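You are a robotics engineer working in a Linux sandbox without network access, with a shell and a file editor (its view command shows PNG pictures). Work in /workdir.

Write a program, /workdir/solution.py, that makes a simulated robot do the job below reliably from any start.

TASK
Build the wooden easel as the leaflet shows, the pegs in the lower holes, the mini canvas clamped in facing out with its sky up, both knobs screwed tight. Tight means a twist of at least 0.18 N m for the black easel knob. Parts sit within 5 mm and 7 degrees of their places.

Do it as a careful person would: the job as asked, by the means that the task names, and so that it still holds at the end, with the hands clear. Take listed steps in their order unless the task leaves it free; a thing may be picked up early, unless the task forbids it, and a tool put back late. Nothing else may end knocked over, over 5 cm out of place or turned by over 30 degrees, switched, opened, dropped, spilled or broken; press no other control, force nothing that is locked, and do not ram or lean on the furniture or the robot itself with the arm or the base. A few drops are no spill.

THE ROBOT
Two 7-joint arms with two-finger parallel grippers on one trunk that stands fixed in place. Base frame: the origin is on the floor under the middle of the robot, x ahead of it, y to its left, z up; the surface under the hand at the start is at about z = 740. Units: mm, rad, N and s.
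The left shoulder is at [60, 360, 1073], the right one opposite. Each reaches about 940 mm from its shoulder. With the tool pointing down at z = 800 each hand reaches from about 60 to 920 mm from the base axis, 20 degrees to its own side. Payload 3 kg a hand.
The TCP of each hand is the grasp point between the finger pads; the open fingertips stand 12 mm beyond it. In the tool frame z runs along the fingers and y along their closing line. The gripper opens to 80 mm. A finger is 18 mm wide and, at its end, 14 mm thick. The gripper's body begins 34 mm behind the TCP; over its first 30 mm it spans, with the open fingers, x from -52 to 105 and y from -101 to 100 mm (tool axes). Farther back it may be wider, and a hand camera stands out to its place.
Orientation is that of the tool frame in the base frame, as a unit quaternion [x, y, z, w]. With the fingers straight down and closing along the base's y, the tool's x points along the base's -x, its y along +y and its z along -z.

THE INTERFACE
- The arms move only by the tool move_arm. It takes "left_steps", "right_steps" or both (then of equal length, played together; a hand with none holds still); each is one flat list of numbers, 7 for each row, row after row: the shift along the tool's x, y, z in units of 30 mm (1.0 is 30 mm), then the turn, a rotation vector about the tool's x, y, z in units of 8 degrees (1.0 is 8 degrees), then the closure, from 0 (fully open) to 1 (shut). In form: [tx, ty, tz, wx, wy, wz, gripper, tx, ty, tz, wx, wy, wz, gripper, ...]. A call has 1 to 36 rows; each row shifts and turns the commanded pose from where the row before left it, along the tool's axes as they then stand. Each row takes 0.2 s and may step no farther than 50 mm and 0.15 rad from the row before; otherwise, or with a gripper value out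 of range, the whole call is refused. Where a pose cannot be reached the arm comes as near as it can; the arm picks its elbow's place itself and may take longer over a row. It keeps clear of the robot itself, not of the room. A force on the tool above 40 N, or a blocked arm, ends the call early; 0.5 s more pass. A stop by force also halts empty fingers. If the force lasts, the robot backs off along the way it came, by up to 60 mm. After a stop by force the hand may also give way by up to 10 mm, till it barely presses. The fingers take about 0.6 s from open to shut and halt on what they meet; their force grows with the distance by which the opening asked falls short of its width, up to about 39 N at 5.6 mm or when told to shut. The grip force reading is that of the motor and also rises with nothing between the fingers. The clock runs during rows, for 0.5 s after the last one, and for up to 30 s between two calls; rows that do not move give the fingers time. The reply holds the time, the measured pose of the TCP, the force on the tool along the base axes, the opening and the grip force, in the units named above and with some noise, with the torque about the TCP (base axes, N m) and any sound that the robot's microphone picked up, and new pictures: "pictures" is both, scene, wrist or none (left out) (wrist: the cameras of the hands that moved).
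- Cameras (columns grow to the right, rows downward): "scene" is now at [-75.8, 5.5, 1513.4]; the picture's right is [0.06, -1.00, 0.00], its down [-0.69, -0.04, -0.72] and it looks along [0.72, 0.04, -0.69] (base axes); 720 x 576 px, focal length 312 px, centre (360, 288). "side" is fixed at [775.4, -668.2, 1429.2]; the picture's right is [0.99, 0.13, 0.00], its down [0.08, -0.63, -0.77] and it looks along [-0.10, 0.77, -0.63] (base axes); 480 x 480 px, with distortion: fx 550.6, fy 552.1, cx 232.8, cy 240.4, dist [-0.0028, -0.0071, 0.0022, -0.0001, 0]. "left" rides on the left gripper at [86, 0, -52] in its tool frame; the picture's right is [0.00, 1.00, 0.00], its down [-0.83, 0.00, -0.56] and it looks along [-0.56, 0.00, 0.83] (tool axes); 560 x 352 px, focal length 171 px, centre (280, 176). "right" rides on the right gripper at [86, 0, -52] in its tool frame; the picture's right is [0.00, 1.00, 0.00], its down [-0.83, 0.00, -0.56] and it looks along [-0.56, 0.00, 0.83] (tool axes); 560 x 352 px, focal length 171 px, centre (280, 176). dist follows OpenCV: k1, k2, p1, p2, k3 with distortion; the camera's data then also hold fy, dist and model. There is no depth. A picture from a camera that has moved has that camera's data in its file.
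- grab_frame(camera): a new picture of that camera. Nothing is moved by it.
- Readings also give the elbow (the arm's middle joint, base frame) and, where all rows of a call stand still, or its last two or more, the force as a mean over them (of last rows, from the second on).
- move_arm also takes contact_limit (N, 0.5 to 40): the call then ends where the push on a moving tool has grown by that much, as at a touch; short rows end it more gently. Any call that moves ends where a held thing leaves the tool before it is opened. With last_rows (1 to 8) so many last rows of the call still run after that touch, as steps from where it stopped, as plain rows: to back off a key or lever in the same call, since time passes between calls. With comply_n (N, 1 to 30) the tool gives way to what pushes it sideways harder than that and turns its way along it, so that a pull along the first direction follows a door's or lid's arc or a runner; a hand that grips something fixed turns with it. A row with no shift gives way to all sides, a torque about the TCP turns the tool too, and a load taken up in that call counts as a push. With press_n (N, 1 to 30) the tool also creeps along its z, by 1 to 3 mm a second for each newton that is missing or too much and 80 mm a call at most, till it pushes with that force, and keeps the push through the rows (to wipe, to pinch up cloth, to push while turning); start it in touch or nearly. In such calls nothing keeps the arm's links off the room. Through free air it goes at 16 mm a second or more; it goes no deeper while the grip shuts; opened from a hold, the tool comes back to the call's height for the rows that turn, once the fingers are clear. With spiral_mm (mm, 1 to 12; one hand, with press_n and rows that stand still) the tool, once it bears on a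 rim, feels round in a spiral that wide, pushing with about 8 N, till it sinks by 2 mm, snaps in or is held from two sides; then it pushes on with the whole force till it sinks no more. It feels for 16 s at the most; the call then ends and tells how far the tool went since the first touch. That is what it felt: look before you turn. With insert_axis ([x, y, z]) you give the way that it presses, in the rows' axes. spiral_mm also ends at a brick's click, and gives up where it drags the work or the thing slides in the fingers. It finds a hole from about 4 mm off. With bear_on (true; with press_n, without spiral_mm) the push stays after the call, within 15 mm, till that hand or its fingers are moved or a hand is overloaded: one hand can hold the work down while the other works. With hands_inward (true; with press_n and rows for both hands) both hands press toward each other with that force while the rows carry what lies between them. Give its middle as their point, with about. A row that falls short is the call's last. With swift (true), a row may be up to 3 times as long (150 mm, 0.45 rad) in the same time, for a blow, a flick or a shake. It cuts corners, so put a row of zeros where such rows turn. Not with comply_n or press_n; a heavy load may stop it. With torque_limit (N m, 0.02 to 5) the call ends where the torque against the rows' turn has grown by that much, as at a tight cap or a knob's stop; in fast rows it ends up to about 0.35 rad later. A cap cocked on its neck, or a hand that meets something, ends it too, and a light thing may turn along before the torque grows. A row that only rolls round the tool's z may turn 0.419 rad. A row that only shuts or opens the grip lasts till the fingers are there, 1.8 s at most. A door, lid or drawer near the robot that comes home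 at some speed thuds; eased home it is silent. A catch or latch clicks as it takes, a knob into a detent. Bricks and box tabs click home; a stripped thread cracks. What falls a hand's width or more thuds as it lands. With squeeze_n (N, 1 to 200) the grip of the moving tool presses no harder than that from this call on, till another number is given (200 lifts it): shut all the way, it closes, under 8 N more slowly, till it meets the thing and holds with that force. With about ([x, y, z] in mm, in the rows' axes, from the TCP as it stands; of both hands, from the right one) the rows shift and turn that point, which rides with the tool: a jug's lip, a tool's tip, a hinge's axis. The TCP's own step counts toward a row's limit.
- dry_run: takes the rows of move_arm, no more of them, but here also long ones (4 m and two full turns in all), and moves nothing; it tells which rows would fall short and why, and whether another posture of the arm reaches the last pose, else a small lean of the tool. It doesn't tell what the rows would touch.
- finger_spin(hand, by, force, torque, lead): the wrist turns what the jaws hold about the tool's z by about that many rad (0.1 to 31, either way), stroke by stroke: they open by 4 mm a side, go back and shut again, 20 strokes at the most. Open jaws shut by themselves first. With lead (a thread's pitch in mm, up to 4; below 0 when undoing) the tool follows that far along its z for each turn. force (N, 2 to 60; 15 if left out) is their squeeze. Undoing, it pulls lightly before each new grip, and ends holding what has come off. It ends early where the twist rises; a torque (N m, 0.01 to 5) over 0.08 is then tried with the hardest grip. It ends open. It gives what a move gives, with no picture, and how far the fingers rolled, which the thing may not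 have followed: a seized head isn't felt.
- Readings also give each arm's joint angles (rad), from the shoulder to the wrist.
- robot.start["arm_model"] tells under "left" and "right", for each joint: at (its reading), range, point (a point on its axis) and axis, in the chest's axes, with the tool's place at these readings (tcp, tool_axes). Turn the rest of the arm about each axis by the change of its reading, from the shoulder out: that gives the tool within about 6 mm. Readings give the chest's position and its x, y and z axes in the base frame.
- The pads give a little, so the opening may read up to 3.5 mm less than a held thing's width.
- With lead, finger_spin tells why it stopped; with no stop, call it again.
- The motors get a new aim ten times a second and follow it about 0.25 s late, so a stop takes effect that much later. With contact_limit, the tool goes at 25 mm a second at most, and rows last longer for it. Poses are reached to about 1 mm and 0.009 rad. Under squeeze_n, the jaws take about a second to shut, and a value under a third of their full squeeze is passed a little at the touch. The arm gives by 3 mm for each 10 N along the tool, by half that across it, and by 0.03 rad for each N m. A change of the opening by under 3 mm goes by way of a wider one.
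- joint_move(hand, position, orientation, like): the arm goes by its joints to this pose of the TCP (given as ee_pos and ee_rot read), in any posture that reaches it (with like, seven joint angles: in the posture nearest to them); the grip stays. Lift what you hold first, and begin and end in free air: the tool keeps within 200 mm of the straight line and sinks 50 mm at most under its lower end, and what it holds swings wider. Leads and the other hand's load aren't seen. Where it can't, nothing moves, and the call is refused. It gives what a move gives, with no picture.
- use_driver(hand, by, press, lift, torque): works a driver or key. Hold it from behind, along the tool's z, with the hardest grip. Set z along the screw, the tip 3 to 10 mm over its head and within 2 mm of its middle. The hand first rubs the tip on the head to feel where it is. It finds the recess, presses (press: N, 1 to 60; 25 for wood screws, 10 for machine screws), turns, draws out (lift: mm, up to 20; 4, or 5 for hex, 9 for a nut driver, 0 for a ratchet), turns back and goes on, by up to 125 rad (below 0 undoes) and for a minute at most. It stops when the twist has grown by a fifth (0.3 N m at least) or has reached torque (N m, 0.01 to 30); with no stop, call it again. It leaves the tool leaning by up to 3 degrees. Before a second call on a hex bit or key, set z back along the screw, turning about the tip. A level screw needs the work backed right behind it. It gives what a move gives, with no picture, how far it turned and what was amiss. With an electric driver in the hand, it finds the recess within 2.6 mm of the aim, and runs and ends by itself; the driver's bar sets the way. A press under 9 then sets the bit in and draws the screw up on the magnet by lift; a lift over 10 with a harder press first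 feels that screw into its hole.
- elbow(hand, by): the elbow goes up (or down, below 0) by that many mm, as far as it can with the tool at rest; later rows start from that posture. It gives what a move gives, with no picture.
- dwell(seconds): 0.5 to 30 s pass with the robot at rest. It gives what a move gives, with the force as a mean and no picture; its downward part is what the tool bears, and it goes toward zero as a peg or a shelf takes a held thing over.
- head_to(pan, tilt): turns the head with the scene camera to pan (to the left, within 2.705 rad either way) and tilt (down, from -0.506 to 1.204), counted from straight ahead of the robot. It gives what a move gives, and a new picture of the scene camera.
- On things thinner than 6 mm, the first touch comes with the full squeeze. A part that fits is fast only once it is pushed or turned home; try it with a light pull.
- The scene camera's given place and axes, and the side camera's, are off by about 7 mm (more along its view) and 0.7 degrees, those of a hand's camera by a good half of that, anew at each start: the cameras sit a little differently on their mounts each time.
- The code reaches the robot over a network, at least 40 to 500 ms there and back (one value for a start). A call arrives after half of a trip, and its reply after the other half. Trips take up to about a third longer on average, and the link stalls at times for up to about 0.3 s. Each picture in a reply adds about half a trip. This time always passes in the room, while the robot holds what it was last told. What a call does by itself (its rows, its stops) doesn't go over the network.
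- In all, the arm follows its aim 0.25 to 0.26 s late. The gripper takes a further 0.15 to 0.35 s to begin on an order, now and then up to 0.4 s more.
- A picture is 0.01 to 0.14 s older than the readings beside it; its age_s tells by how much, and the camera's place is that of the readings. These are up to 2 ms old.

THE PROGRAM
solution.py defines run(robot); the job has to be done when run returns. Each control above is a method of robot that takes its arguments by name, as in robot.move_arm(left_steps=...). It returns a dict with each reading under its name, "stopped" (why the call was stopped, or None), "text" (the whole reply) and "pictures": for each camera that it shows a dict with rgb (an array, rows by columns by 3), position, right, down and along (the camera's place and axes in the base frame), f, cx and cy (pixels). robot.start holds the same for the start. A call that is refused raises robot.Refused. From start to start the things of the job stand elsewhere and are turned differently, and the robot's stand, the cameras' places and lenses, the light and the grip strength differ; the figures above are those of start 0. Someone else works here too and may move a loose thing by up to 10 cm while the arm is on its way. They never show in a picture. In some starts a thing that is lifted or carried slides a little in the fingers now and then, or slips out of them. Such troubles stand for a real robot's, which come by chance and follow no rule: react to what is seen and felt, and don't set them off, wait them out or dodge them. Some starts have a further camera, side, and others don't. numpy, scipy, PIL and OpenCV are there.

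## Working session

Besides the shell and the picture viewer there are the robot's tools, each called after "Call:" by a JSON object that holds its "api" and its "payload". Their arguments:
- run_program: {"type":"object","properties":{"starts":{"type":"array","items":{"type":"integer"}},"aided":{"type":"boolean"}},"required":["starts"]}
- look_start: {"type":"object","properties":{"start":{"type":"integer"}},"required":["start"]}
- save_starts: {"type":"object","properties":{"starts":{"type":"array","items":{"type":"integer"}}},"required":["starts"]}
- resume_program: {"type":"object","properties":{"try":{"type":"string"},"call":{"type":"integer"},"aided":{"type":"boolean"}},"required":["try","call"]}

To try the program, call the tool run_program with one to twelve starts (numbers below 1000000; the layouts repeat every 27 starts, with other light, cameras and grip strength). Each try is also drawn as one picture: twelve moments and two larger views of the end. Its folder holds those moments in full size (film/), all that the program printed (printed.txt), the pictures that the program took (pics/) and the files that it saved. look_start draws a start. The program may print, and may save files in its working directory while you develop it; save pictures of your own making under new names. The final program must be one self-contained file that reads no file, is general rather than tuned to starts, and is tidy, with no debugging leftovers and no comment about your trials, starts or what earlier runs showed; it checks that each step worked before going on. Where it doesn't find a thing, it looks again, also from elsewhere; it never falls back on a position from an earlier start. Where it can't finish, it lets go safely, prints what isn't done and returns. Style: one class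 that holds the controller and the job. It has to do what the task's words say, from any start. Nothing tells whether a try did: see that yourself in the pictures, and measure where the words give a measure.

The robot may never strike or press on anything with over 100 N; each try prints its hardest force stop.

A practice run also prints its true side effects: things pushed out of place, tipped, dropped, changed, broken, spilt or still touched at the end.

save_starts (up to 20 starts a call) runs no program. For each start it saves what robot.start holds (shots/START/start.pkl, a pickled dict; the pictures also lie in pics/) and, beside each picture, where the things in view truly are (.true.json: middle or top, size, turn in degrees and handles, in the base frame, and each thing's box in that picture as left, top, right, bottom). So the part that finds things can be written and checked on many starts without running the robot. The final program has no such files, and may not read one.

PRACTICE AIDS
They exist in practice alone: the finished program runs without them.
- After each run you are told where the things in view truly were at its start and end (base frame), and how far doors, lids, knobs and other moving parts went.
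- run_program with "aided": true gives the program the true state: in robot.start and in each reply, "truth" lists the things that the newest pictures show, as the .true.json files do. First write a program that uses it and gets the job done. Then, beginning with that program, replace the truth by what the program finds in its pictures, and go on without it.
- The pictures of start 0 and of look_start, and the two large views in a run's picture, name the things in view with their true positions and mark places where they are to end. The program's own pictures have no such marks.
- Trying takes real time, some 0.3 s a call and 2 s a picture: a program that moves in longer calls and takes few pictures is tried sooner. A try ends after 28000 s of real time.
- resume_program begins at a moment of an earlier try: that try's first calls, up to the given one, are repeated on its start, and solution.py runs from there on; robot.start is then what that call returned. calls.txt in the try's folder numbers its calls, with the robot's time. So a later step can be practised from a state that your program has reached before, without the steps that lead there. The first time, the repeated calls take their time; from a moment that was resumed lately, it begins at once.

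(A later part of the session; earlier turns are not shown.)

```bash
cd /workdir; ls; wc -l src/*.py; cat src/a_math.py src/b_parts.py src/c_looks.py
```

```text
allplan.sh
b.sh
dev.py
e1.py
e10.py
e11.py
e12.py
e13.py
e14.py
e2.py
e3.py
e4.py
e5.py
e6.py
e7.py
e8.py
e9.py
e_common.py
ed.py
ex1.py
fake.py
fit1.py
geo.py
kin.py
lg.sh
lib0.py
load.py
mont.py
ortho.py
pics
plotlay.py
res.py
runs
shots
solution.py
src
src_old4
src_old6
src_old7
src_old8
start0
t_a.py
t_can.py
t_ch.py
t_col.py
t_conf.py
t_dbg.py
t_drops.py
t_ev.py
t_ev2.py
t_f.py
t_fake.py
t_g.py
t_kin.py
t_knob.py
t_lay.py
t_link.py
t_peg.py
t_pegs.py
t_plan.py
t_raw.py
t_st.py
t_stuck.py
t_tab.py
t_track.py
t_v2.py
t_view.py
t_vis.py
t_vis2.py
t_x.py
t_zoom.py
truth.py
v
x_aim.py
x_cap.py
x_drop.py
x_lay.py
x_log.py
x_stop.py
x_survey.py
x_wipe.py
  239 src/a_math.py
  238 src/b_parts.py
  148 src/c_looks.py
  343 src/m_motion.py
  351 src/n_vision.py
  552 src/s_job.py
 1871 total
import copy
import itertools
from types import SimpleNamespace

import cv2
import numpy as np
from scipy.spatial.transform import Rotation

# ---------------------------------------------------------------- poses (4 x 4, mm)

X, Y, Z = np.eye(3)


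def unit(v):
    v = np.asarray(v, float)
    return v / np.linalg.norm(v, axis=-1, keepdims=True)


def pose(position=(0, 0, 0), rotation=np.eye(3)):
    T = np.eye(4)
    T[:3, :3], T[:3, 3] = rotation, position
    return T


def shift(x=0, y=0, z=0):
    return pose((x, y, z))


def turn(axis, degrees):
    return pose(rotation=Rotation.from_rotvec(unit(axis) * np.radians(degrees)).as_matrix())


def twist(v):
    """The pose given by a shift and a rotation vector."""
    return pose(v[:3], Rotation.from_rotvec(v[3:]).as_matrix())


def rigid(T):
    """T without the rounding errors that pile up in its axes."""
    left, _, right = np.linalg.svd(T[:3, :3])
    return pose(T[:3, 3], left @ right)


def inverse(T):
    return pose(-T[:3, :3].T @ T[:3, 3], T[:3, :3].T)


def apply(T, points):
    return np.asarray(points, float) @ T[:3, :3].T + T[:3, 3]


def moved(T, by):
    """T shifted along the base axes."""
    return pose(T[:3, 3] + by, T[:3, :3])


def rotvec(R):
    return Rotation.from_matrix(R).as_rotvec()


def turn_error(R):
    """Rotation vectors of many turns at once, for turns that are not near a half turn."""
    axes = (R - R.transpose(0, 2, 1))[:, (2, 0, 1), (1, 2, 0)]
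    sines = np.linalg.norm(axes, axis=1) + 1e-12
    return axes * (np.arctan2(sines, np.einsum('nii->n', R) - 1) / sines)[:, None]


def apart(A, B):
    """Distance (mm) and angle (degrees) between two poses."""
    angle = 2 * np.arcsin(min(1, np.linalg.norm(A[:3, :3] - B[:3, :3]) / 8 ** 0.5))
    return np.linalg.norm(A[:3, 3] - B[:3, 3]), np.degrees(angle)


def heading(T):
    return np.degrees(np.arctan2(T[1, 0], T[0, 0]))


def between(A, B, step, degrees):
    """Evenly spaced poses from just after A up to B."""
    distance, angle = apart(A, B)
    n = int(max(1, np.ceil(distance / step), np.ceil(angle / degrees)))
    shares = np.arange(1, n + 1)[:, None] / n
    turns = Rotation.from_rotvec(shares * rotvec(A[:3, :3].T @ B[:3, :3])).as_matrix()
    return list(map(pose, A[:3, 3] + shares * (B[:3, 3] - A[:3, 3]), A[:3, :3] @ turns))


def through(corners, step, degrees):
    """Evenly spaced poses from just after the first corner through all the others."""
    return [T for A, B in zip(corners, corners[1:]) if max(apart(A, B)) > 0.01
            for T in between(A, B, step, degrees)] or [corners[-1]]


DOWN = turn(Y, 180)     # the tool with its fingers straight down


# ---------------------------------------------------------------- boxes

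def box(low, high, frame=np.eye(4)):
    """A box as its middle's pose and its half sizes."""
    low, high = np.array(low, float), np.array(high, float)
    return frame @ pose((low + high) / 2), np.abs(high - low) / 2


def placed(T, boxes):
    return [(T @ middle, half) for middle, half in boxes]


def box_gaps(A, a, B, b):
    """Gaps between pairs of boxes along their best separating axis."""
    R = np.einsum('nji,njk->nik', A[:, :3, :3], B[:, :3, :3])
    t = np.einsum('nji,nj->ni', A[:, :3, :3], B[:, :3, 3] - A[:, :3, 3])
    own = np.broadcast_to(np.eye(3), R.shape)
    other = R.transpose(0, 2, 1)
    crossed = np.cross(own[:, :, None], other[:, None]).reshape(-1, 9, 3)
    axes = np.concatenate([own, other, crossed], 1)
    length = np.linalg.norm(axes, axis=2)
    gaps = (np.abs(axes @ t[..., None]) - np.abs(axes) @ a[..., None]
            - np.abs(axes @ R) @ b[..., None])[..., 0]
    return np.where(length > 1e-3, gaps / np.maximum(length, 1e-3), -np.inf).max(1)


def point_gaps(points, boxes):
    """Distances from points (..., 3) to each of the boxes."""
    B, half = map(np.array, zip(*boxes))
    origin = np.einsum('bji,bj->bi', B[:, :3, :3], B[:, :3, 3])
    x, y, z = (np.abs(points @ B[:, :3, i].T - origin[:, i]) - half[:, i] for i in range(3))
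    outside = np.sqrt(np.maximum(x, 0) ** 2 + np.maximum(y, 0) ** 2 + np.maximum(z, 0) ** 2)
    return outside + np.minimum(np.maximum(np.maximum(x, y), z), 0)


def within(boxes, points, reach):
    """Those of the boxes that may come within reach of the points."""
    B, half = map(np.array, zip(*boxes))
    extent = (np.abs(B[:, :3, :3]) @ half[..., None])[..., 0] + reach
    points = points.reshape(-1, 3)
    near = ((B[:, :3, 3] + extent > points.min(0)) & (B[:, :3, 3] - extent < points.max(0))).all(1)
    return list(itertools.compress(boxes, near))


def clearance(frames, body, obstacles, far=40.0):
    """For each of the frames, the least gap between the body's boxes and the obstacles."""
    frames = np.asarray(frames).reshape(-1, 4, 4)
    least = np.full(len(frames), float(far))
    A, a = map(np.array, zip(*body))
    A, radii = frames[:, None] @ A, np.linalg.norm(a, axis=1)
    obstacles = obstacles and within(obstacles, A[..., :3, 3], radii.max() + far)
    if obstacles:
        B, b = map(np.array, zip(*obstacles))
        k, i, j = np.nonzero(point_gaps(A[..., :3, 3], obstacles) - radii[:, None] < far)
        np.minimum.at(least, k, box_gaps(A[k, i], a[i], B[j], b[j]))
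    return least


# ---------------------------------------------------------------- the arms

def arm_from_model(model, chest):
    axes = unit(model['axis']) @ chest[:3, :3].T
    low, high = np.array(model['range']).T
    return SimpleNamespace(
        at=np.array(model['at']), low=low, high=high, axes=axes,
        skew=np.array([np.cross(np.eye(3), axis) for axis in axes]),
        points=apply(chest, model['point']),
        tool=chest @ pose(model['tcp'], np.array(model['tool_axes']).T))


def forward(arm, Q):
    """Tool poses, joint points and joint axes for the postures Q (n x 7)."""
    angle = (np.atleast_2d(Q) - arm.at)[..., None, None]
    steps = np.zeros(angle.shape[:2] + (4, 4))
    steps[..., :3, :3] = (np.eye(3) + np.sin(angle) * arm.skew
                          + (1 - np.cos(angle)) * (arm.skew @ arm.skew))
    steps[..., :3, 3] = arm.points - (steps[..., :3, :3] @ arm.points[..., None])[..., 0]
    steps[..., 3, 3] = 1
    for i in range(1, 7):
        steps[:, i] = steps[:, i - 1] @ steps[:, i]
    points = (steps[..., :3, :3] @ arm.points[..., None])[..., 0] + steps[..., :3, 3]
    axes = (steps[..., :3, :3] @ arm.axes[..., None])[..., 0]
    return steps[:, 6] @ arm.tool, points, axes


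def joint_room(arm, Q):
    """How far the postures are from the nearest joint limit or from a stretched elbow."""
    room = np.minimum(Q - arm.low, arm.high - Q)
    return np.minimum(room.min(-1), Q[..., 3] - STRETCHED - 0.22)


STRETCHED = 0.47    # the elbow's reading at which the arm is longest


def solve(arm, targets, Q, rounds=40, ease=0.0):
    """Damped least squares from the postures Q; ease pulls them away from the joint limits."""
    Q = np.array(np.atleast_2d(Q), float)
    targets = np.broadcast_to(targets, (len(Q), 4, 4))
    low = np.where(np.arange(7) == 3, STRETCHED, arm.low)
    middle, span = (low + arm.high) / 2, (arm.high - low) / 2
    for i in range(rounds):
        tools, points, axes = forward(arm, Q)
        error = np.c_[(targets[:, :3, 3] - tools[:, :3, 3]) / 300,
                      turn_error(targets[:, :3, :3] @ tools[:, :3, :3].transpose(0, 2, 1))]
        reached = np.linalg.norm(error, axis=1) < 1.5e-3
        easing = ease and i < rounds - 10
        if reached.all() and not easing:
            break
        J = np.concatenate([np.cross(axes, tools[:, None, :3, 3] - points) / 300, axes], 2)
        pull = -ease * ((Q - middle) / span) ** 3 if easing else 0 * Q
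        error = error - np.einsum('nij,ni->nj', J, pull)
        normal = J.transpose(0, 2, 1) @ J + 1e-3 * np.eye(6)
        step = pull + (J @ np.linalg.solve(normal, error[..., None]))[..., 0]
        step *= np.minimum(1, 0.4 / (np.abs(step).max(1, keepdims=True) + 1e-9))
        Q = np.clip(Q + step, low, arm.high)
    return Q, reached


def link_spheres(arm, Q):
    """Middles (n x m x 3) and radii of spheres that cover the arm up to the flange."""
    tools, points, axes = forward(arm, Q)
    shoulder, elbow, wrist, across = points[:, 1], points[:, 3], points[:, 5], axes[:, 5]
    tcp, z = tools[:, :3, 3], tools[:, :3, 2]
    spheres = [(0.5 * (shoulder + elbow), 85), (elbow, 110)]
    spheres += [(wrist + t * (elbow - wrist), 85) for t in (0.75, 0.55)]
    spheres += [(wrist + t * (elbow - wrist) + side * across, 55)
                for t in (0.35, 0.17, 0) for side in (-75, 0, 75)]
    spheres += [(tcp - back * z, radius) for back, radius in ((135, 48), (165, 48), (200, 52), (240, 52))]
    return np.stack([s[0] for s in spheres], 1), np.array([s[1] for s in spheres], float)


def finger_boxes(opening):
    boxes = []
    for side in (1, -1):
        pad = opening / 2
        boxes.append(box((-9, side * pad, -6), (9, side * (pad + 14), 12)))
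        boxes.append(box((-10, side * (pad + 1), -16), (10, side * (pad + 20), -6)))
        boxes.append(box((-10.5, side * (pad + 1), -34), (10.5, side * (pad + 26), -16)))
    return boxes


PALM = [box((-22, -102, -70), (22, 102, -34)), box((-32, -102, -112), (32, 102, -70)),
        box((76, -14, -88), (114, 14, -50)), box((25, -6, -100), (80, 6, -72)),
        box((-53, -14, -86), (-22, 14, -46)), box((-30, -90, -135), (30, 90, -105))]


# ---------------------------------------------------------------- the parts
# Each part has its own frame: x along its length, its front towards -y, z = 0 at its foot.

RAIL = shift(0, 12, 56.4) @ turn(X, -10)    # the top of the base's rail; z runs up the uprights
SOCKET = 30.0                               # depth of the rail's sockets
SIDES = (60, -60)                           # where the uprights stand along the rail
PEG_HOLE = 62 - SOCKET                      # heights above the rail ...
LEDGE_SEAT = PEG_HOLE + 7
CANVAS_SEAT = LEDGE_SEAT + 16
CLAMP_SEAT = CANVAS_SEAT + 127 - 7
CROWN_SEAT = 236 - SOCKET
KNOB_SEAT = CROWN_SEAT + 12
STUD_TIP = 260 - SOCKET

BLOCKS = {
    'base': [box((-120, -80, 0), (120, 80, 16)), box((-110, -20, -44), (110, 20, 0), RAIL)],
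    'upright': [box((-8, -8, 0), (8, 8, 230)), box((-5.5, -5.5, 0), (5.5, 5.5, 236))],
    'trough': [box((-100, -2, 0), (100, 34, 14)), box((-100, -34, 0), (100, 34, 4)),
               box((-100, -34, 0), (100, -28.5, 14))],
    'ledge': [box((-110, -26.5, 0), (110, 26.5, 16)), box((-110, -26.5, 0), (110, -18.5, 23))],
    'clamp': [box((-82, -26.5, 7), (82, 26.5, 23)), box((-82, -26.5, 0), (82, -18.5, 23))],
    'crown': [box((-85, -12, 0), (85, 12, 12))],
    'canvas': [box((-89, -8, 0), (89, 8, 127))],
    'block': [box((-90, -20, 0), (90, 20, 32))],
    'stand': [box((-60, -40, 0), (60, 40, 12)), box((-60, 10, 0), (60, 20, 34)),
              box((-60, -20, 0), (60, -10, 34))],
    'peg': [], 'knob': [box((-6, -6, 6), (6, 6, 20))],
}
RODS = {    # radius, bottom and top of what is round about a part's z
    'upright': [(3, 236, 260)], 'peg': [(3, 0, 28), (7, 28, 48)], 'knob': [(7.5, 0, 6), (13.4, 6, 17.7)],
}
SOLIDS = {kind: boxes + [box((-r, -r, low), (r, r, high)) for r, low, high in RODS.get(kind, ())]
          for kind, boxes in BLOCKS.items()}
CORES = {kind: boxes + [box((-0.72 * r, -0.72 * r, low), (0.72 * r, 0.72 * r, high), turn(Z, angle))
                        for r, low, high in RODS.get(kind, ()) for angle in (0, 45)]
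         for kind, boxes in BLOCKS.items()}


def bulk(kind):
    """The largest box of a part."""
    return max(CORES[kind], key=lambda solid: solid[1].prod())


def loop(points):
    points = np.array(points, float)
    return list(zip(points, np.roll(points, -1, 0)))


def loft(*loops):
    """The edges of polygons with equally many corners, and those that join them."""
    joins = [pair for a, b in zip(loops, loops[1:]) for pair in zip(np.array(a), np.array(b))]
    return sum(map(loop, loops), joins)


def profile(length, corners):
    return loft(*[[(x, y, z) for y, z in corners] for x in (-length / 2, length / 2)])


def slab(length, width, height):
    return profile(length, [(-width / 2, 0), (width / 2, 0), (width / 2, height), (-width / 2, height)])


def square(size, x, y, z):
    return [(x + a * size / 2, y + b * size / 2, z) for a, b in ((1, 1), (-1, 1), (-1, -1), (1, -1))]


def circle(radius, frame):
    angles = np.arange(12) * np.pi / 6
    return loop(apply(frame, 1.02 * radius * np.c_[np.cos(angles), np.sin(angles), 0 * angles]))


def slots(y, *heights):
    return [edge for x in SIDES for z in heights for edge in loop(square(17.5, x, y, z))]


EDGES = {
    'base': slab(240, 160, 16) + [apply(RAIL, edge) for edge in (
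        profile(220, [(-20, -44.5), (20, -37.5), (20, 0), (-20, 0)])
        + loop(square(16.8, 60, 0, 0)) + loop(square(16.8, -60, 0, 0)))],
    'upright': loft(square(16, 0, 0, 0), square(16, 0, 0, 230), square(11, 0, 0, 236)) + [
        edge for y in (-8, 8) for z in (62, 84) for edge in circle(3.3, shift(0, y, z) @ turn(X, 90))],
    'trough': slots(16, 0, 14) + profile(200, [
        (-34, 0), (34, 0), (34, 14), (-2, 14), (-2, 4), (-28.5, 4), (-28.5, 14), (-34, 14)]),
    'ledge': slots(9.5, 0, 16) + profile(220, [
        (-26.5, 0), (26.5, 0), (26.5, 16), (-18.5, 16), (-18.5, 23), (-26.5, 23)]),
    'clamp': slots(9.5, 7, 23) + profile(164, [
        (-26.5, 0), (-18.5, 0), (-18.5, 7), (26.5, 7), (26.5, 23), (-26.5, 23)]),
    'crown': slab(170, 24, 12) + [edge for x in SIDES for z in (0, 12) for edge in circle(4, shift(x, 0, z))],
    'canvas': slab(178, 16, 127),
    'block': slab(180, 40, 32) + circle(3.75, shift(-68, 0, 32)) + circle(3.75, shift(-23, 0, 32)),
    'stand': profile(120, [(-40, 0), (40, 0), (40, 12), (20, 12), (20, 34), (10, 34), (10, 12),
                           (-10, 12), (-10, 34), (-20, 34), (-20, 12), (-40, 12)]),
    'peg': [], 'knob': circle(3, shift(z=20)),
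}


def edge_points(kind, eye, spacing):
    """Points on a part's edges, as seen from eye, with the edges' directions."""
    edges = list(EDGES[kind])
    for radius, low, high in RODS.get(kind, ()):
        toward = np.degrees(np.arctan2(eye[1], eye[0]))
        aside = np.degrees(np.arccos(min(1, radius / np.hypot(*eye[:2]))))
< truncated lines 434-440 >
...counts = np.ceil(np.linalg.norm(end - start, axis=1) / spacing).astype(int)
    edge = np.repeat(np.arange(len(counts)), counts)
    along = (np.arange(len(edge)) - (np.cumsum(counts) - counts)[edge] + 0.5) / counts[edge]
    return start[edge] + along[:, None] * (end - start)[edge], unit(end - start)[edge]


def lattice(boxes, counts=(2, 2, 2), inset=0.0):
    """Points spread through the boxes; by default their corners."""
    grid = np.array(list(itertools.product(*[np.linspace(-1, 1, n) for n in counts])))
    return np.concatenate([apply(middle, grid * np.maximum(half - inset, 0)) for middle, half in boxes])


def grown(boxes, by):
    return [(middle, half + by) for middle, half in boxes]


def hidden(eye, points, boxes):
    """Whether one of the boxes lies between the eye and each of the points."""
    blocked = np.zeros(len(points), bool)
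    for middle, half in boxes:
        origin = (eye - middle[:3, 3]) @ middle[:3, :3]
        rays = middle[:3, :3].T @ (points - eye).T + 1e-9
        first, second = (-half - origin)[:, None] / rays, (half - origin)[:, None] / rays
        enter, leave = np.minimum(first, second).max(0), np.maximum(first, second).min(0)
        blocked |= (enter < leave) & (enter < 1) & (enter > 0)
    return blocked


# ---------------------------------------------------------------- the leaflet's steps

def leaflet_step(kind, seat, top, gate, feel, force, turns=(0,), aside=0):
    """A part's seat in the rail's frame. Along the seat's z, the part may first touch at the height
    top and is caught below the height gate; feel is the spacing of the search for that opening."""
    return SimpleNamespace(kind=kind, seat=seat, top=top, gate=gate, feel=feel, force=force,
                           turns=turns, aside=aside)


ROUND = range(0, 360, 30)
STEPS = [
    *[leaflet_step('upright', shift(x, 0, -SOCKET), SOCKET, 20, 2, 12, (0, 180)) for x in SIDES],
    leaflet_step('trough', shift(0, -16, 0), STUD_TIP, 194, 3, 6),
    *[leaflet_step('peg', shift(x, 20, PEG_HOLE) @ turn(X, 90), 28, 21, 1.5, 3, (90, 270)) for x in SIDES],
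    leaflet_step('ledge', shift(0, -9.5, LEDGE_SEAT), STUD_TIP - LEDGE_SEAT, 194 - LEDGE_SEAT, 3, 6),
    leaflet_step('canvas', shift(0, -18, CANVAS_SEAT), 7, 3.5, 2, 4, aside=-15),
    leaflet_step('clamp', shift(0, -9.5, CLAMP_SEAT), STUD_TIP - 7 - CLAMP_SEAT, 12, 3, 6),
    leaflet_step('crown', shift(0, 0, CROWN_SEAT), STUD_TIP - CROWN_SEAT, 17, 1.3, 6, (0, 180)),
    *[leaflet_step('knob', shift(x, 0, KNOB_SEAT), STUD_TIP - KNOB_SEAT, 8.5, 1.3, 3, ROUND) for x in SIDES],
]
for number, each in enumerate(STEPS):
    each.number = number
PLAY = {    # how much fitted parts may be off their seats, along and about their own axes
    'upright': ((0, 0, 0), (0.5, 0.5, 0)), 'peg': ((0.3, 0.3, 3), (1, 1, 0)), 'canvas': ((2.5, 1, 0.5), (0.5, 0.2, 0.3)),
    **dict.fromkeys(('trough', 'ledge', 'clamp', 'crown', 'knob'), ((1.2, 1.2, 0.7), (0.5, 0.2, 0.4)))}
FEELING = [(0, 0)] + [(r * np.cos(a), r * np.sin(a)) for r, n in ((1, 6), (2, 12))
                      for a in np.pi / 2 + np.arange(n) * 2 * np.pi / n]


def built(count):
    """The boxes, in the base's frame, of the parts that so many steps put on it."""
    return [solid for step in STEPS[:count] for solid in placed(RAIL @ step.seat, SOLIDS[step.kind])]


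# ---------------------------------------------------------------- ways to take hold of the parts

def hold(pose, opening, width, cost, lift=45, mode='firm', fits=True, slack=np.eye(4)):
    """The tool's pose in a part's frame. fits tells whether the part may be fitted from this grip,
    and slack how the part gives way as the fingers close."""
    return SimpleNamespace(pose=pose, opening=opening, width=width, cost=cost + 6 * apart(slack, np.eye(4))[1],
                           lift=lift, mode=mode, fits=fits, slack=slack)


def from_above(x, y, floor, roll, tilt):
    """The tool, tilted about its closing line, with its fingertips just above the floor."""
    depth = 12 * np.cos(np.radians(tilt)) + 9 * abs(np.sin(np.radians(tilt)))
    return shift(x, y, floor + depth + 1.4) @ DOWN @ turn(Z, roll) @ turn(Y, tilt)


def across(y, floor, opening, width, places, tilts, frame=np.eye(4), **more):
    """Grips across a part's width, at places along its length."""
    return [hold(frame @ from_above(x, y, floor, roll, tilt), opening, width, 0.6 * abs(x) + abs(tilt), **more)
            for x in places for roll in (0, 180) for tilt in tilts]


def pressing(top, y=0, frame=np.eye(4), opening=40, places=(0,)):
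    """The fingertips on a part's top, to push it or to slide it over the table."""
    return [hold(frame @ shift(x, y, top) @ DOWN @ turn(Z, roll) @ turn(Y, sign * tilt)
                 @ shift(9 * sign * np.sign(tilt), 0, -12), opening, opening, tilt + abs(x), 0, 'press')
            for x in places for roll in (90, -90) for tilt in (0, 20, 35, 50) for sign in {1, 1 - 2 * bool(tilt)}]


LYING = [turn(Z, roll) @ shift(-8, 0, 0) @ turn(Y, 90) for roll in (0, 90, 180, 270)]   # an upright's sides
GRIPS = {
    'base': across(0, -27, 62, 39.8, [0], (0, 20, -20, 35, -35), RAIL, lift=8),
    'upright': [hold(side @ from_above(-112, 0, 0, roll, tilt), opening, 15.3, cost + 10 * (tilt != 28), fits=tilt == 28)
                for side in LYING for opening, cost in ((30, 0), (22, 15))
                for roll, tilt in ((180, 28), (180, 0), (0, 0))],
    'trough': across(-31.2, 4, 17, 5.3, (0, 20, -20), (0, 15, -15)),
    'ledge': across(-22.5, 16, 18, 8.8, (0, 20, -20), (0, 15, -15)),
    'clamp': across(0, 6, 64, 52.6, (0, 20, -20), (0, 15, -15, 30, -30)),
    'crown': across(0, 0, 38, 22.9, (0, 30, -30), (0, 20, -20, 35, -35)),
    'canvas': across(0, 107, 34, 15.7, (0, 30, -30), (0, 20, -20, 35, -35, 50, -50)) + [
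        grip for lean in (8, -8) for grip in across(0, 107, 58, 15.7, [0], (0, 20, -20), slack=turn(X, lean))],
    'peg': [hold(shift(z=42) @ DOWN @ turn(Y, tilt), 26, 13.2, abs(tilt))
            for tilt in (0, 15, -15, 30, -30, 45, 60, 75)],
    'knob': [hold(shift(z=16) @ DOWN, 40, 26.5, 0)] + [
        hold(shift(z=13) @ DOWN @ turn(Y, tilt) @ shift(z=-6), 40, 26.5, 40 + abs(tilt) / 4, fits=False)
        for tilt in range(-165, 181, 15)],
}
SPINS = {'peg': range(0, 360, 15), 'knob': ROUND}    # turns about z that change nothing
DRAGS = {
    'base': [hold(RAIL @ shift(x, 0, -13) @ turn(X, 10 + lean) @ DOWN @ turn(Z, roll) @ turn(Y, tilt),
                  66, 42, 0.4 * abs(x) + abs(tilt) + 2 * abs(lean + 10), 0, 'soft')
             for x in (0, 45, -45, 90, -90) for roll in (0, 180) for tilt in (0, 25, -25, 45, -45)
             for lean in (-10, 5, 20, -25)],
    'upright': [each for side in LYING for each in pressing(16, 0, side @ shift(-115))],
    **{kind: pressing(top, y, places=(0, 45, -45))
       for kind, top, y in (('trough', 14, 10), ('ledge', 16, 0), ('clamp', 23, 0), ('crown', 12, 0))},
}
PUSHES = {      # ways to push on fitted parts with the closed fingertips
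    **{side: [push for roll in (0, 90) for push in pressing(89.5, 0, shift(z=55) @ turn(Y, angle) @ turn(Z, roll), 0)]
       for side, angle in (('one side', 90), ('other side', -90))},
    'head': pressing(48, -5, opening=0),
    'top': [push for roll in (0, 90) for push in pressing(12, 0, turn(Z, roll), 0)],
}


def spins_of(kind):
    return np.array([turn(Z, angle) for angle in SPINS.get(kind, [0])])


# ---------------------------------------------------------------- how the parts look

COLOUR = {'base': 'wood', 'upright': 'wood', 'ledge': 'wood', 'crown': 'wood', 'block': 'thing',
          'stand': 'thing', 'trough': 'teal', 'clamp': 'dark', 'peg': 'dark', 'knob': 'black',
          'canvas': 'thing'}
PAINTING = [(lattice([box((-70, 8 * side, low), (70, 8 * side, high))], (9, 1, 3)), colour, side * Y)
            for low, high, paint in ((88, 112, 'dark'), (35, 43, 'teal'))       # the sky and the sea
            for side, colour in ((-1, paint), (1, 'plain'))]
HALOS = {kind: np.array([edge[0] for edge in circle(radius, shift(z=z))])       # free space round small parts
         for kind, radius, z in (('knob', 26, 18), ('peg', 20, 40))}


def resting(frame, length, width, height, turns=(0, 180), colour=None):
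    """A way to lie on the table: the part's frame, and a level section to look for."""
    return SimpleNamespace(frames=[turn(Z, angle) @ frame for angle in turns],
                           length=length, width=width, height=height, colour=colour)


RESTS = {
    'base': [resting(shift(), 240, 160, 14)],
    'upright': [resting(shift(118, 0, 8) @ turn(Y, -90) @ turn(Z, roll), 236, 16, 12) for roll in (0, 90)],
    'trough': [resting(shift(), 200, 68, 10)],
    'ledge': [resting(shift(), 220, 53, 14)],
    'clamp': [resting(shift(), 164, 53, 20)],
    'crown': [resting(shift(), 170, 24, 10, [0])],
    'block': [resting(shift(), 180, 40, 28, [0])],
    'stand': [resting(shift(), 120, 80, 10, [0])],
    'canvas': [resting(shift(z=z), 178, 16, z + 126, colour='white') for z in (12, 0)],
    'peg': [resting(shift(), 14, 14, 40, [0])],
    'knob': [resting(shift(z=z), 26, 26, z + 17, [0]) for z in (32, 0)],
}


def ramp(values, start, end):
    return np.clip((values - start) / (end - start), 0, 1)


def tones(image):
    """Red and blue against green, and the brightness, all as logarithms."""
    red, green, blue = np.log(cv2.GaussianBlur(image, (0, 0), 0.7) + 10).transpose(2, 0, 1)
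    return np.dstack([red - green, blue - green, green])


def usual_tone(samples):
    """The commonest of the tones; where that surface lies in several lights, as it is in the warmest."""
    distances = np.linalg.norm(samples[:, None, :2] - samples[:, :2], axis=2)
    counts = (distances < 0.04).sum(1)
    common = (counts > 0.4 * counts.max()) & (distances[counts.argmax()] < 0.2)
    warmest = np.where(common, samples[:, 0] - samples[:, 1], -np.inf).argmax()
    return np.median(samples[distances[warmest] < 0.07], 0)


def oddness(tone):
    """How far tones, relative to the table's, are from those of the table under the same or a cooler light."""
    a, b = tone[..., 0], tone[..., 1]
    return np.hypot(a + b, np.maximum(a - b, 0)) / 2 ** 0.5


def table_light(tone):
    """The table's tones all over a picture, as they change with the light that falls on it."""
    small = cv2.resize(tone, None, fx=0.25, fy=0.25, interpolation=cv2.INTER_NEAREST)
    light = np.zeros_like(small)
    for _ in range(3):
        table = (oddness(small - light) < 0.055).astype(np.float32)
        usual = np.median(small[table > 0], 0) if table.mean() > 0.05 else np.zeros(3, np.float32)
        weights = cv2.GaussianBlur(table, (0, 0), 7)[..., None]
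        light = (cv2.GaussianBlur(small * table[..., None], (0, 0), 7) + 0.1 * usual) / (weights + 0.1)
    return cv2.resize(light, tone.shape[1::-1])


def colour_maps(tone):
    """How well each pixel fits each kind of surface, from its tones relative to the table's."""
    a, b, light = tone.transpose(2, 0, 1)
    warm, red = a - b, a + 0.72 * b
    thing = ramp(oddness(tone), 0.08, 0.15)
    grey = thing * ramp(warm, 0.7, 0.5) * ramp(np.abs(red), 0.14, 0.08)
    teal, dark = ramp(a, -0.15, -0.3), ramp(warm, 0.25, 0.45) * ramp(red, 0.05, 0.11)
    return {'thing': thing, 'teal': teal, 'dark': dark, 'plain': (1 - teal) * (1 - dark),
            'wood': ramp(warm, 0.35, 0.5) * ramp(red, 0.11, 0.05) * ramp(red, -0.25, -0.18),
            'black': grey * ramp(light, 0.2, -0.1), 'white': grey * ramp(light, -0.1, 0.2)}


def read(image, pixels, how=cv2.INTER_LINEAR):
    pixels = np.atleast_2d(pixels).astype(np.float32)
    shape = pixels.shape[:-1]
    if pixels.size == 0:
        return np.zeros(shape + image.shape[2:], np.float32)
    values = cv2.remap(image, pixels.reshape(len(pixels), -1, 2), None, how, borderMode=cv2.BORDER_REPLICATE)
    return values.reshape(shape + image.shape[2:])


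def contrast(image, pixels, normals, reach):
    """Offsets along the normals, in half pixels, and the strength of an edge at each."""
    offsets = np.arange(-reach - 0.5, reach + 0.75, 0.5)
    line = pixels[:, None] + offsets[:, None] * normals[:, None]
    aside = normals[:, None, ::-1] * (0.8, -0.8)
    colours = sum(read(image, line + k * aside, cv2.INTER_CUBIC) for k in (-1, 0, 1)) / 3
    change = np.linalg.norm(colours[:, 2:] - colours[:, :-2], axis=2)
    return offsets[1:-1], change / (colours.mean((1, 2))[:, None] + 40)


def nearest_edge(offsets, strength):
    """For each line of strengths, the place of its likeliest peak and the peak's height."""
    before, at, after = strength[:, :-2], strength[:, 1:-1], strength[:, 2:]
    merit = (at >= before) * (at > after) * np.sqrt(at) * np.exp(-(offsets[1:-1] / offsets[-1]) ** 2)
    best = np.arange(len(at)), merit.argmax(1)
    before, at, after = before[best], at[best], after[best]
    place = offsets[1:-1][best[1]] + 0.25 * (before - after) / np.minimum(before - 2 * at + after, -1e-6)
    return np.where(merit[best] > 0, place, 0), np.where(merit[best] > 0, at, 0)


def rectangles(evidence, length, width, count):
    """Column, row and angle of the rectangles that are most filled and least surrounded."""
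    rows, columns = evidence.shape
    size = int(np.hypot(rows, columns))
    inner = np.round([length, width]).astype(int) | 1
    outer = inner + 8
    found = []
    for angle in range(0, 180, 3 if length > 1.2 * width else 180):
        M = cv2.getRotationMatrix2D((columns / 2, rows / 2), angle, 1)
        M[:, 2] += (size - columns) / 2, (size - rows) / 2
        turned = cv2.warpAffine(evidence, M, (size, size))
        inside, around = (cv2.boxFilter(turned, -1, tuple(map(int, k)), normalize=False) for k in (inner, outer))
        score = inside / inner.prod() - (around - inside) / (outer.prod() - inner.prod())
        for _ in range(count):
            _, best, _, at = cv2.minMaxLoc(score)
            found.append((best, *cv2.invertAffineTransform(M) @ (*at, 1), angle))
            cv2.rectangle(score, np.subtract(at, outer // 2), np.add(at, outer // 2), -1, -1)
    kept = []
    for score, column, row, angle in sorted(found, reverse=True):
        if score > 0.12 and all(np.hypot(column - c, row - r) > 0.25 * length + 4 for c, r, _ in kept):
            kept.append((column, row, angle))
    return kept[:count]


def tiles(mask, left=0, top=0):
    """Rectangles (left, top, right, bottom) that cover a mask closely."""
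    if not mask.any():
        return []
    x, y, width, height = cv2.boundingRect(mask)
    mask, left, top = mask[y:y + height, x:x + width].copy(), left + x, top + y
    if (mask == 0).sum() < max(120, 0.15 * mask.size):
        return [(left, top, left + width, top + height)]
    if width > height:
        return tiles(mask[:, :width // 2], left, top) + tiles(mask[:, width // 2:], left + width // 2, top)
    return tiles(mask[:height // 2], left, top) + tiles(mask[height // 2:], left, top + height // 2)
```

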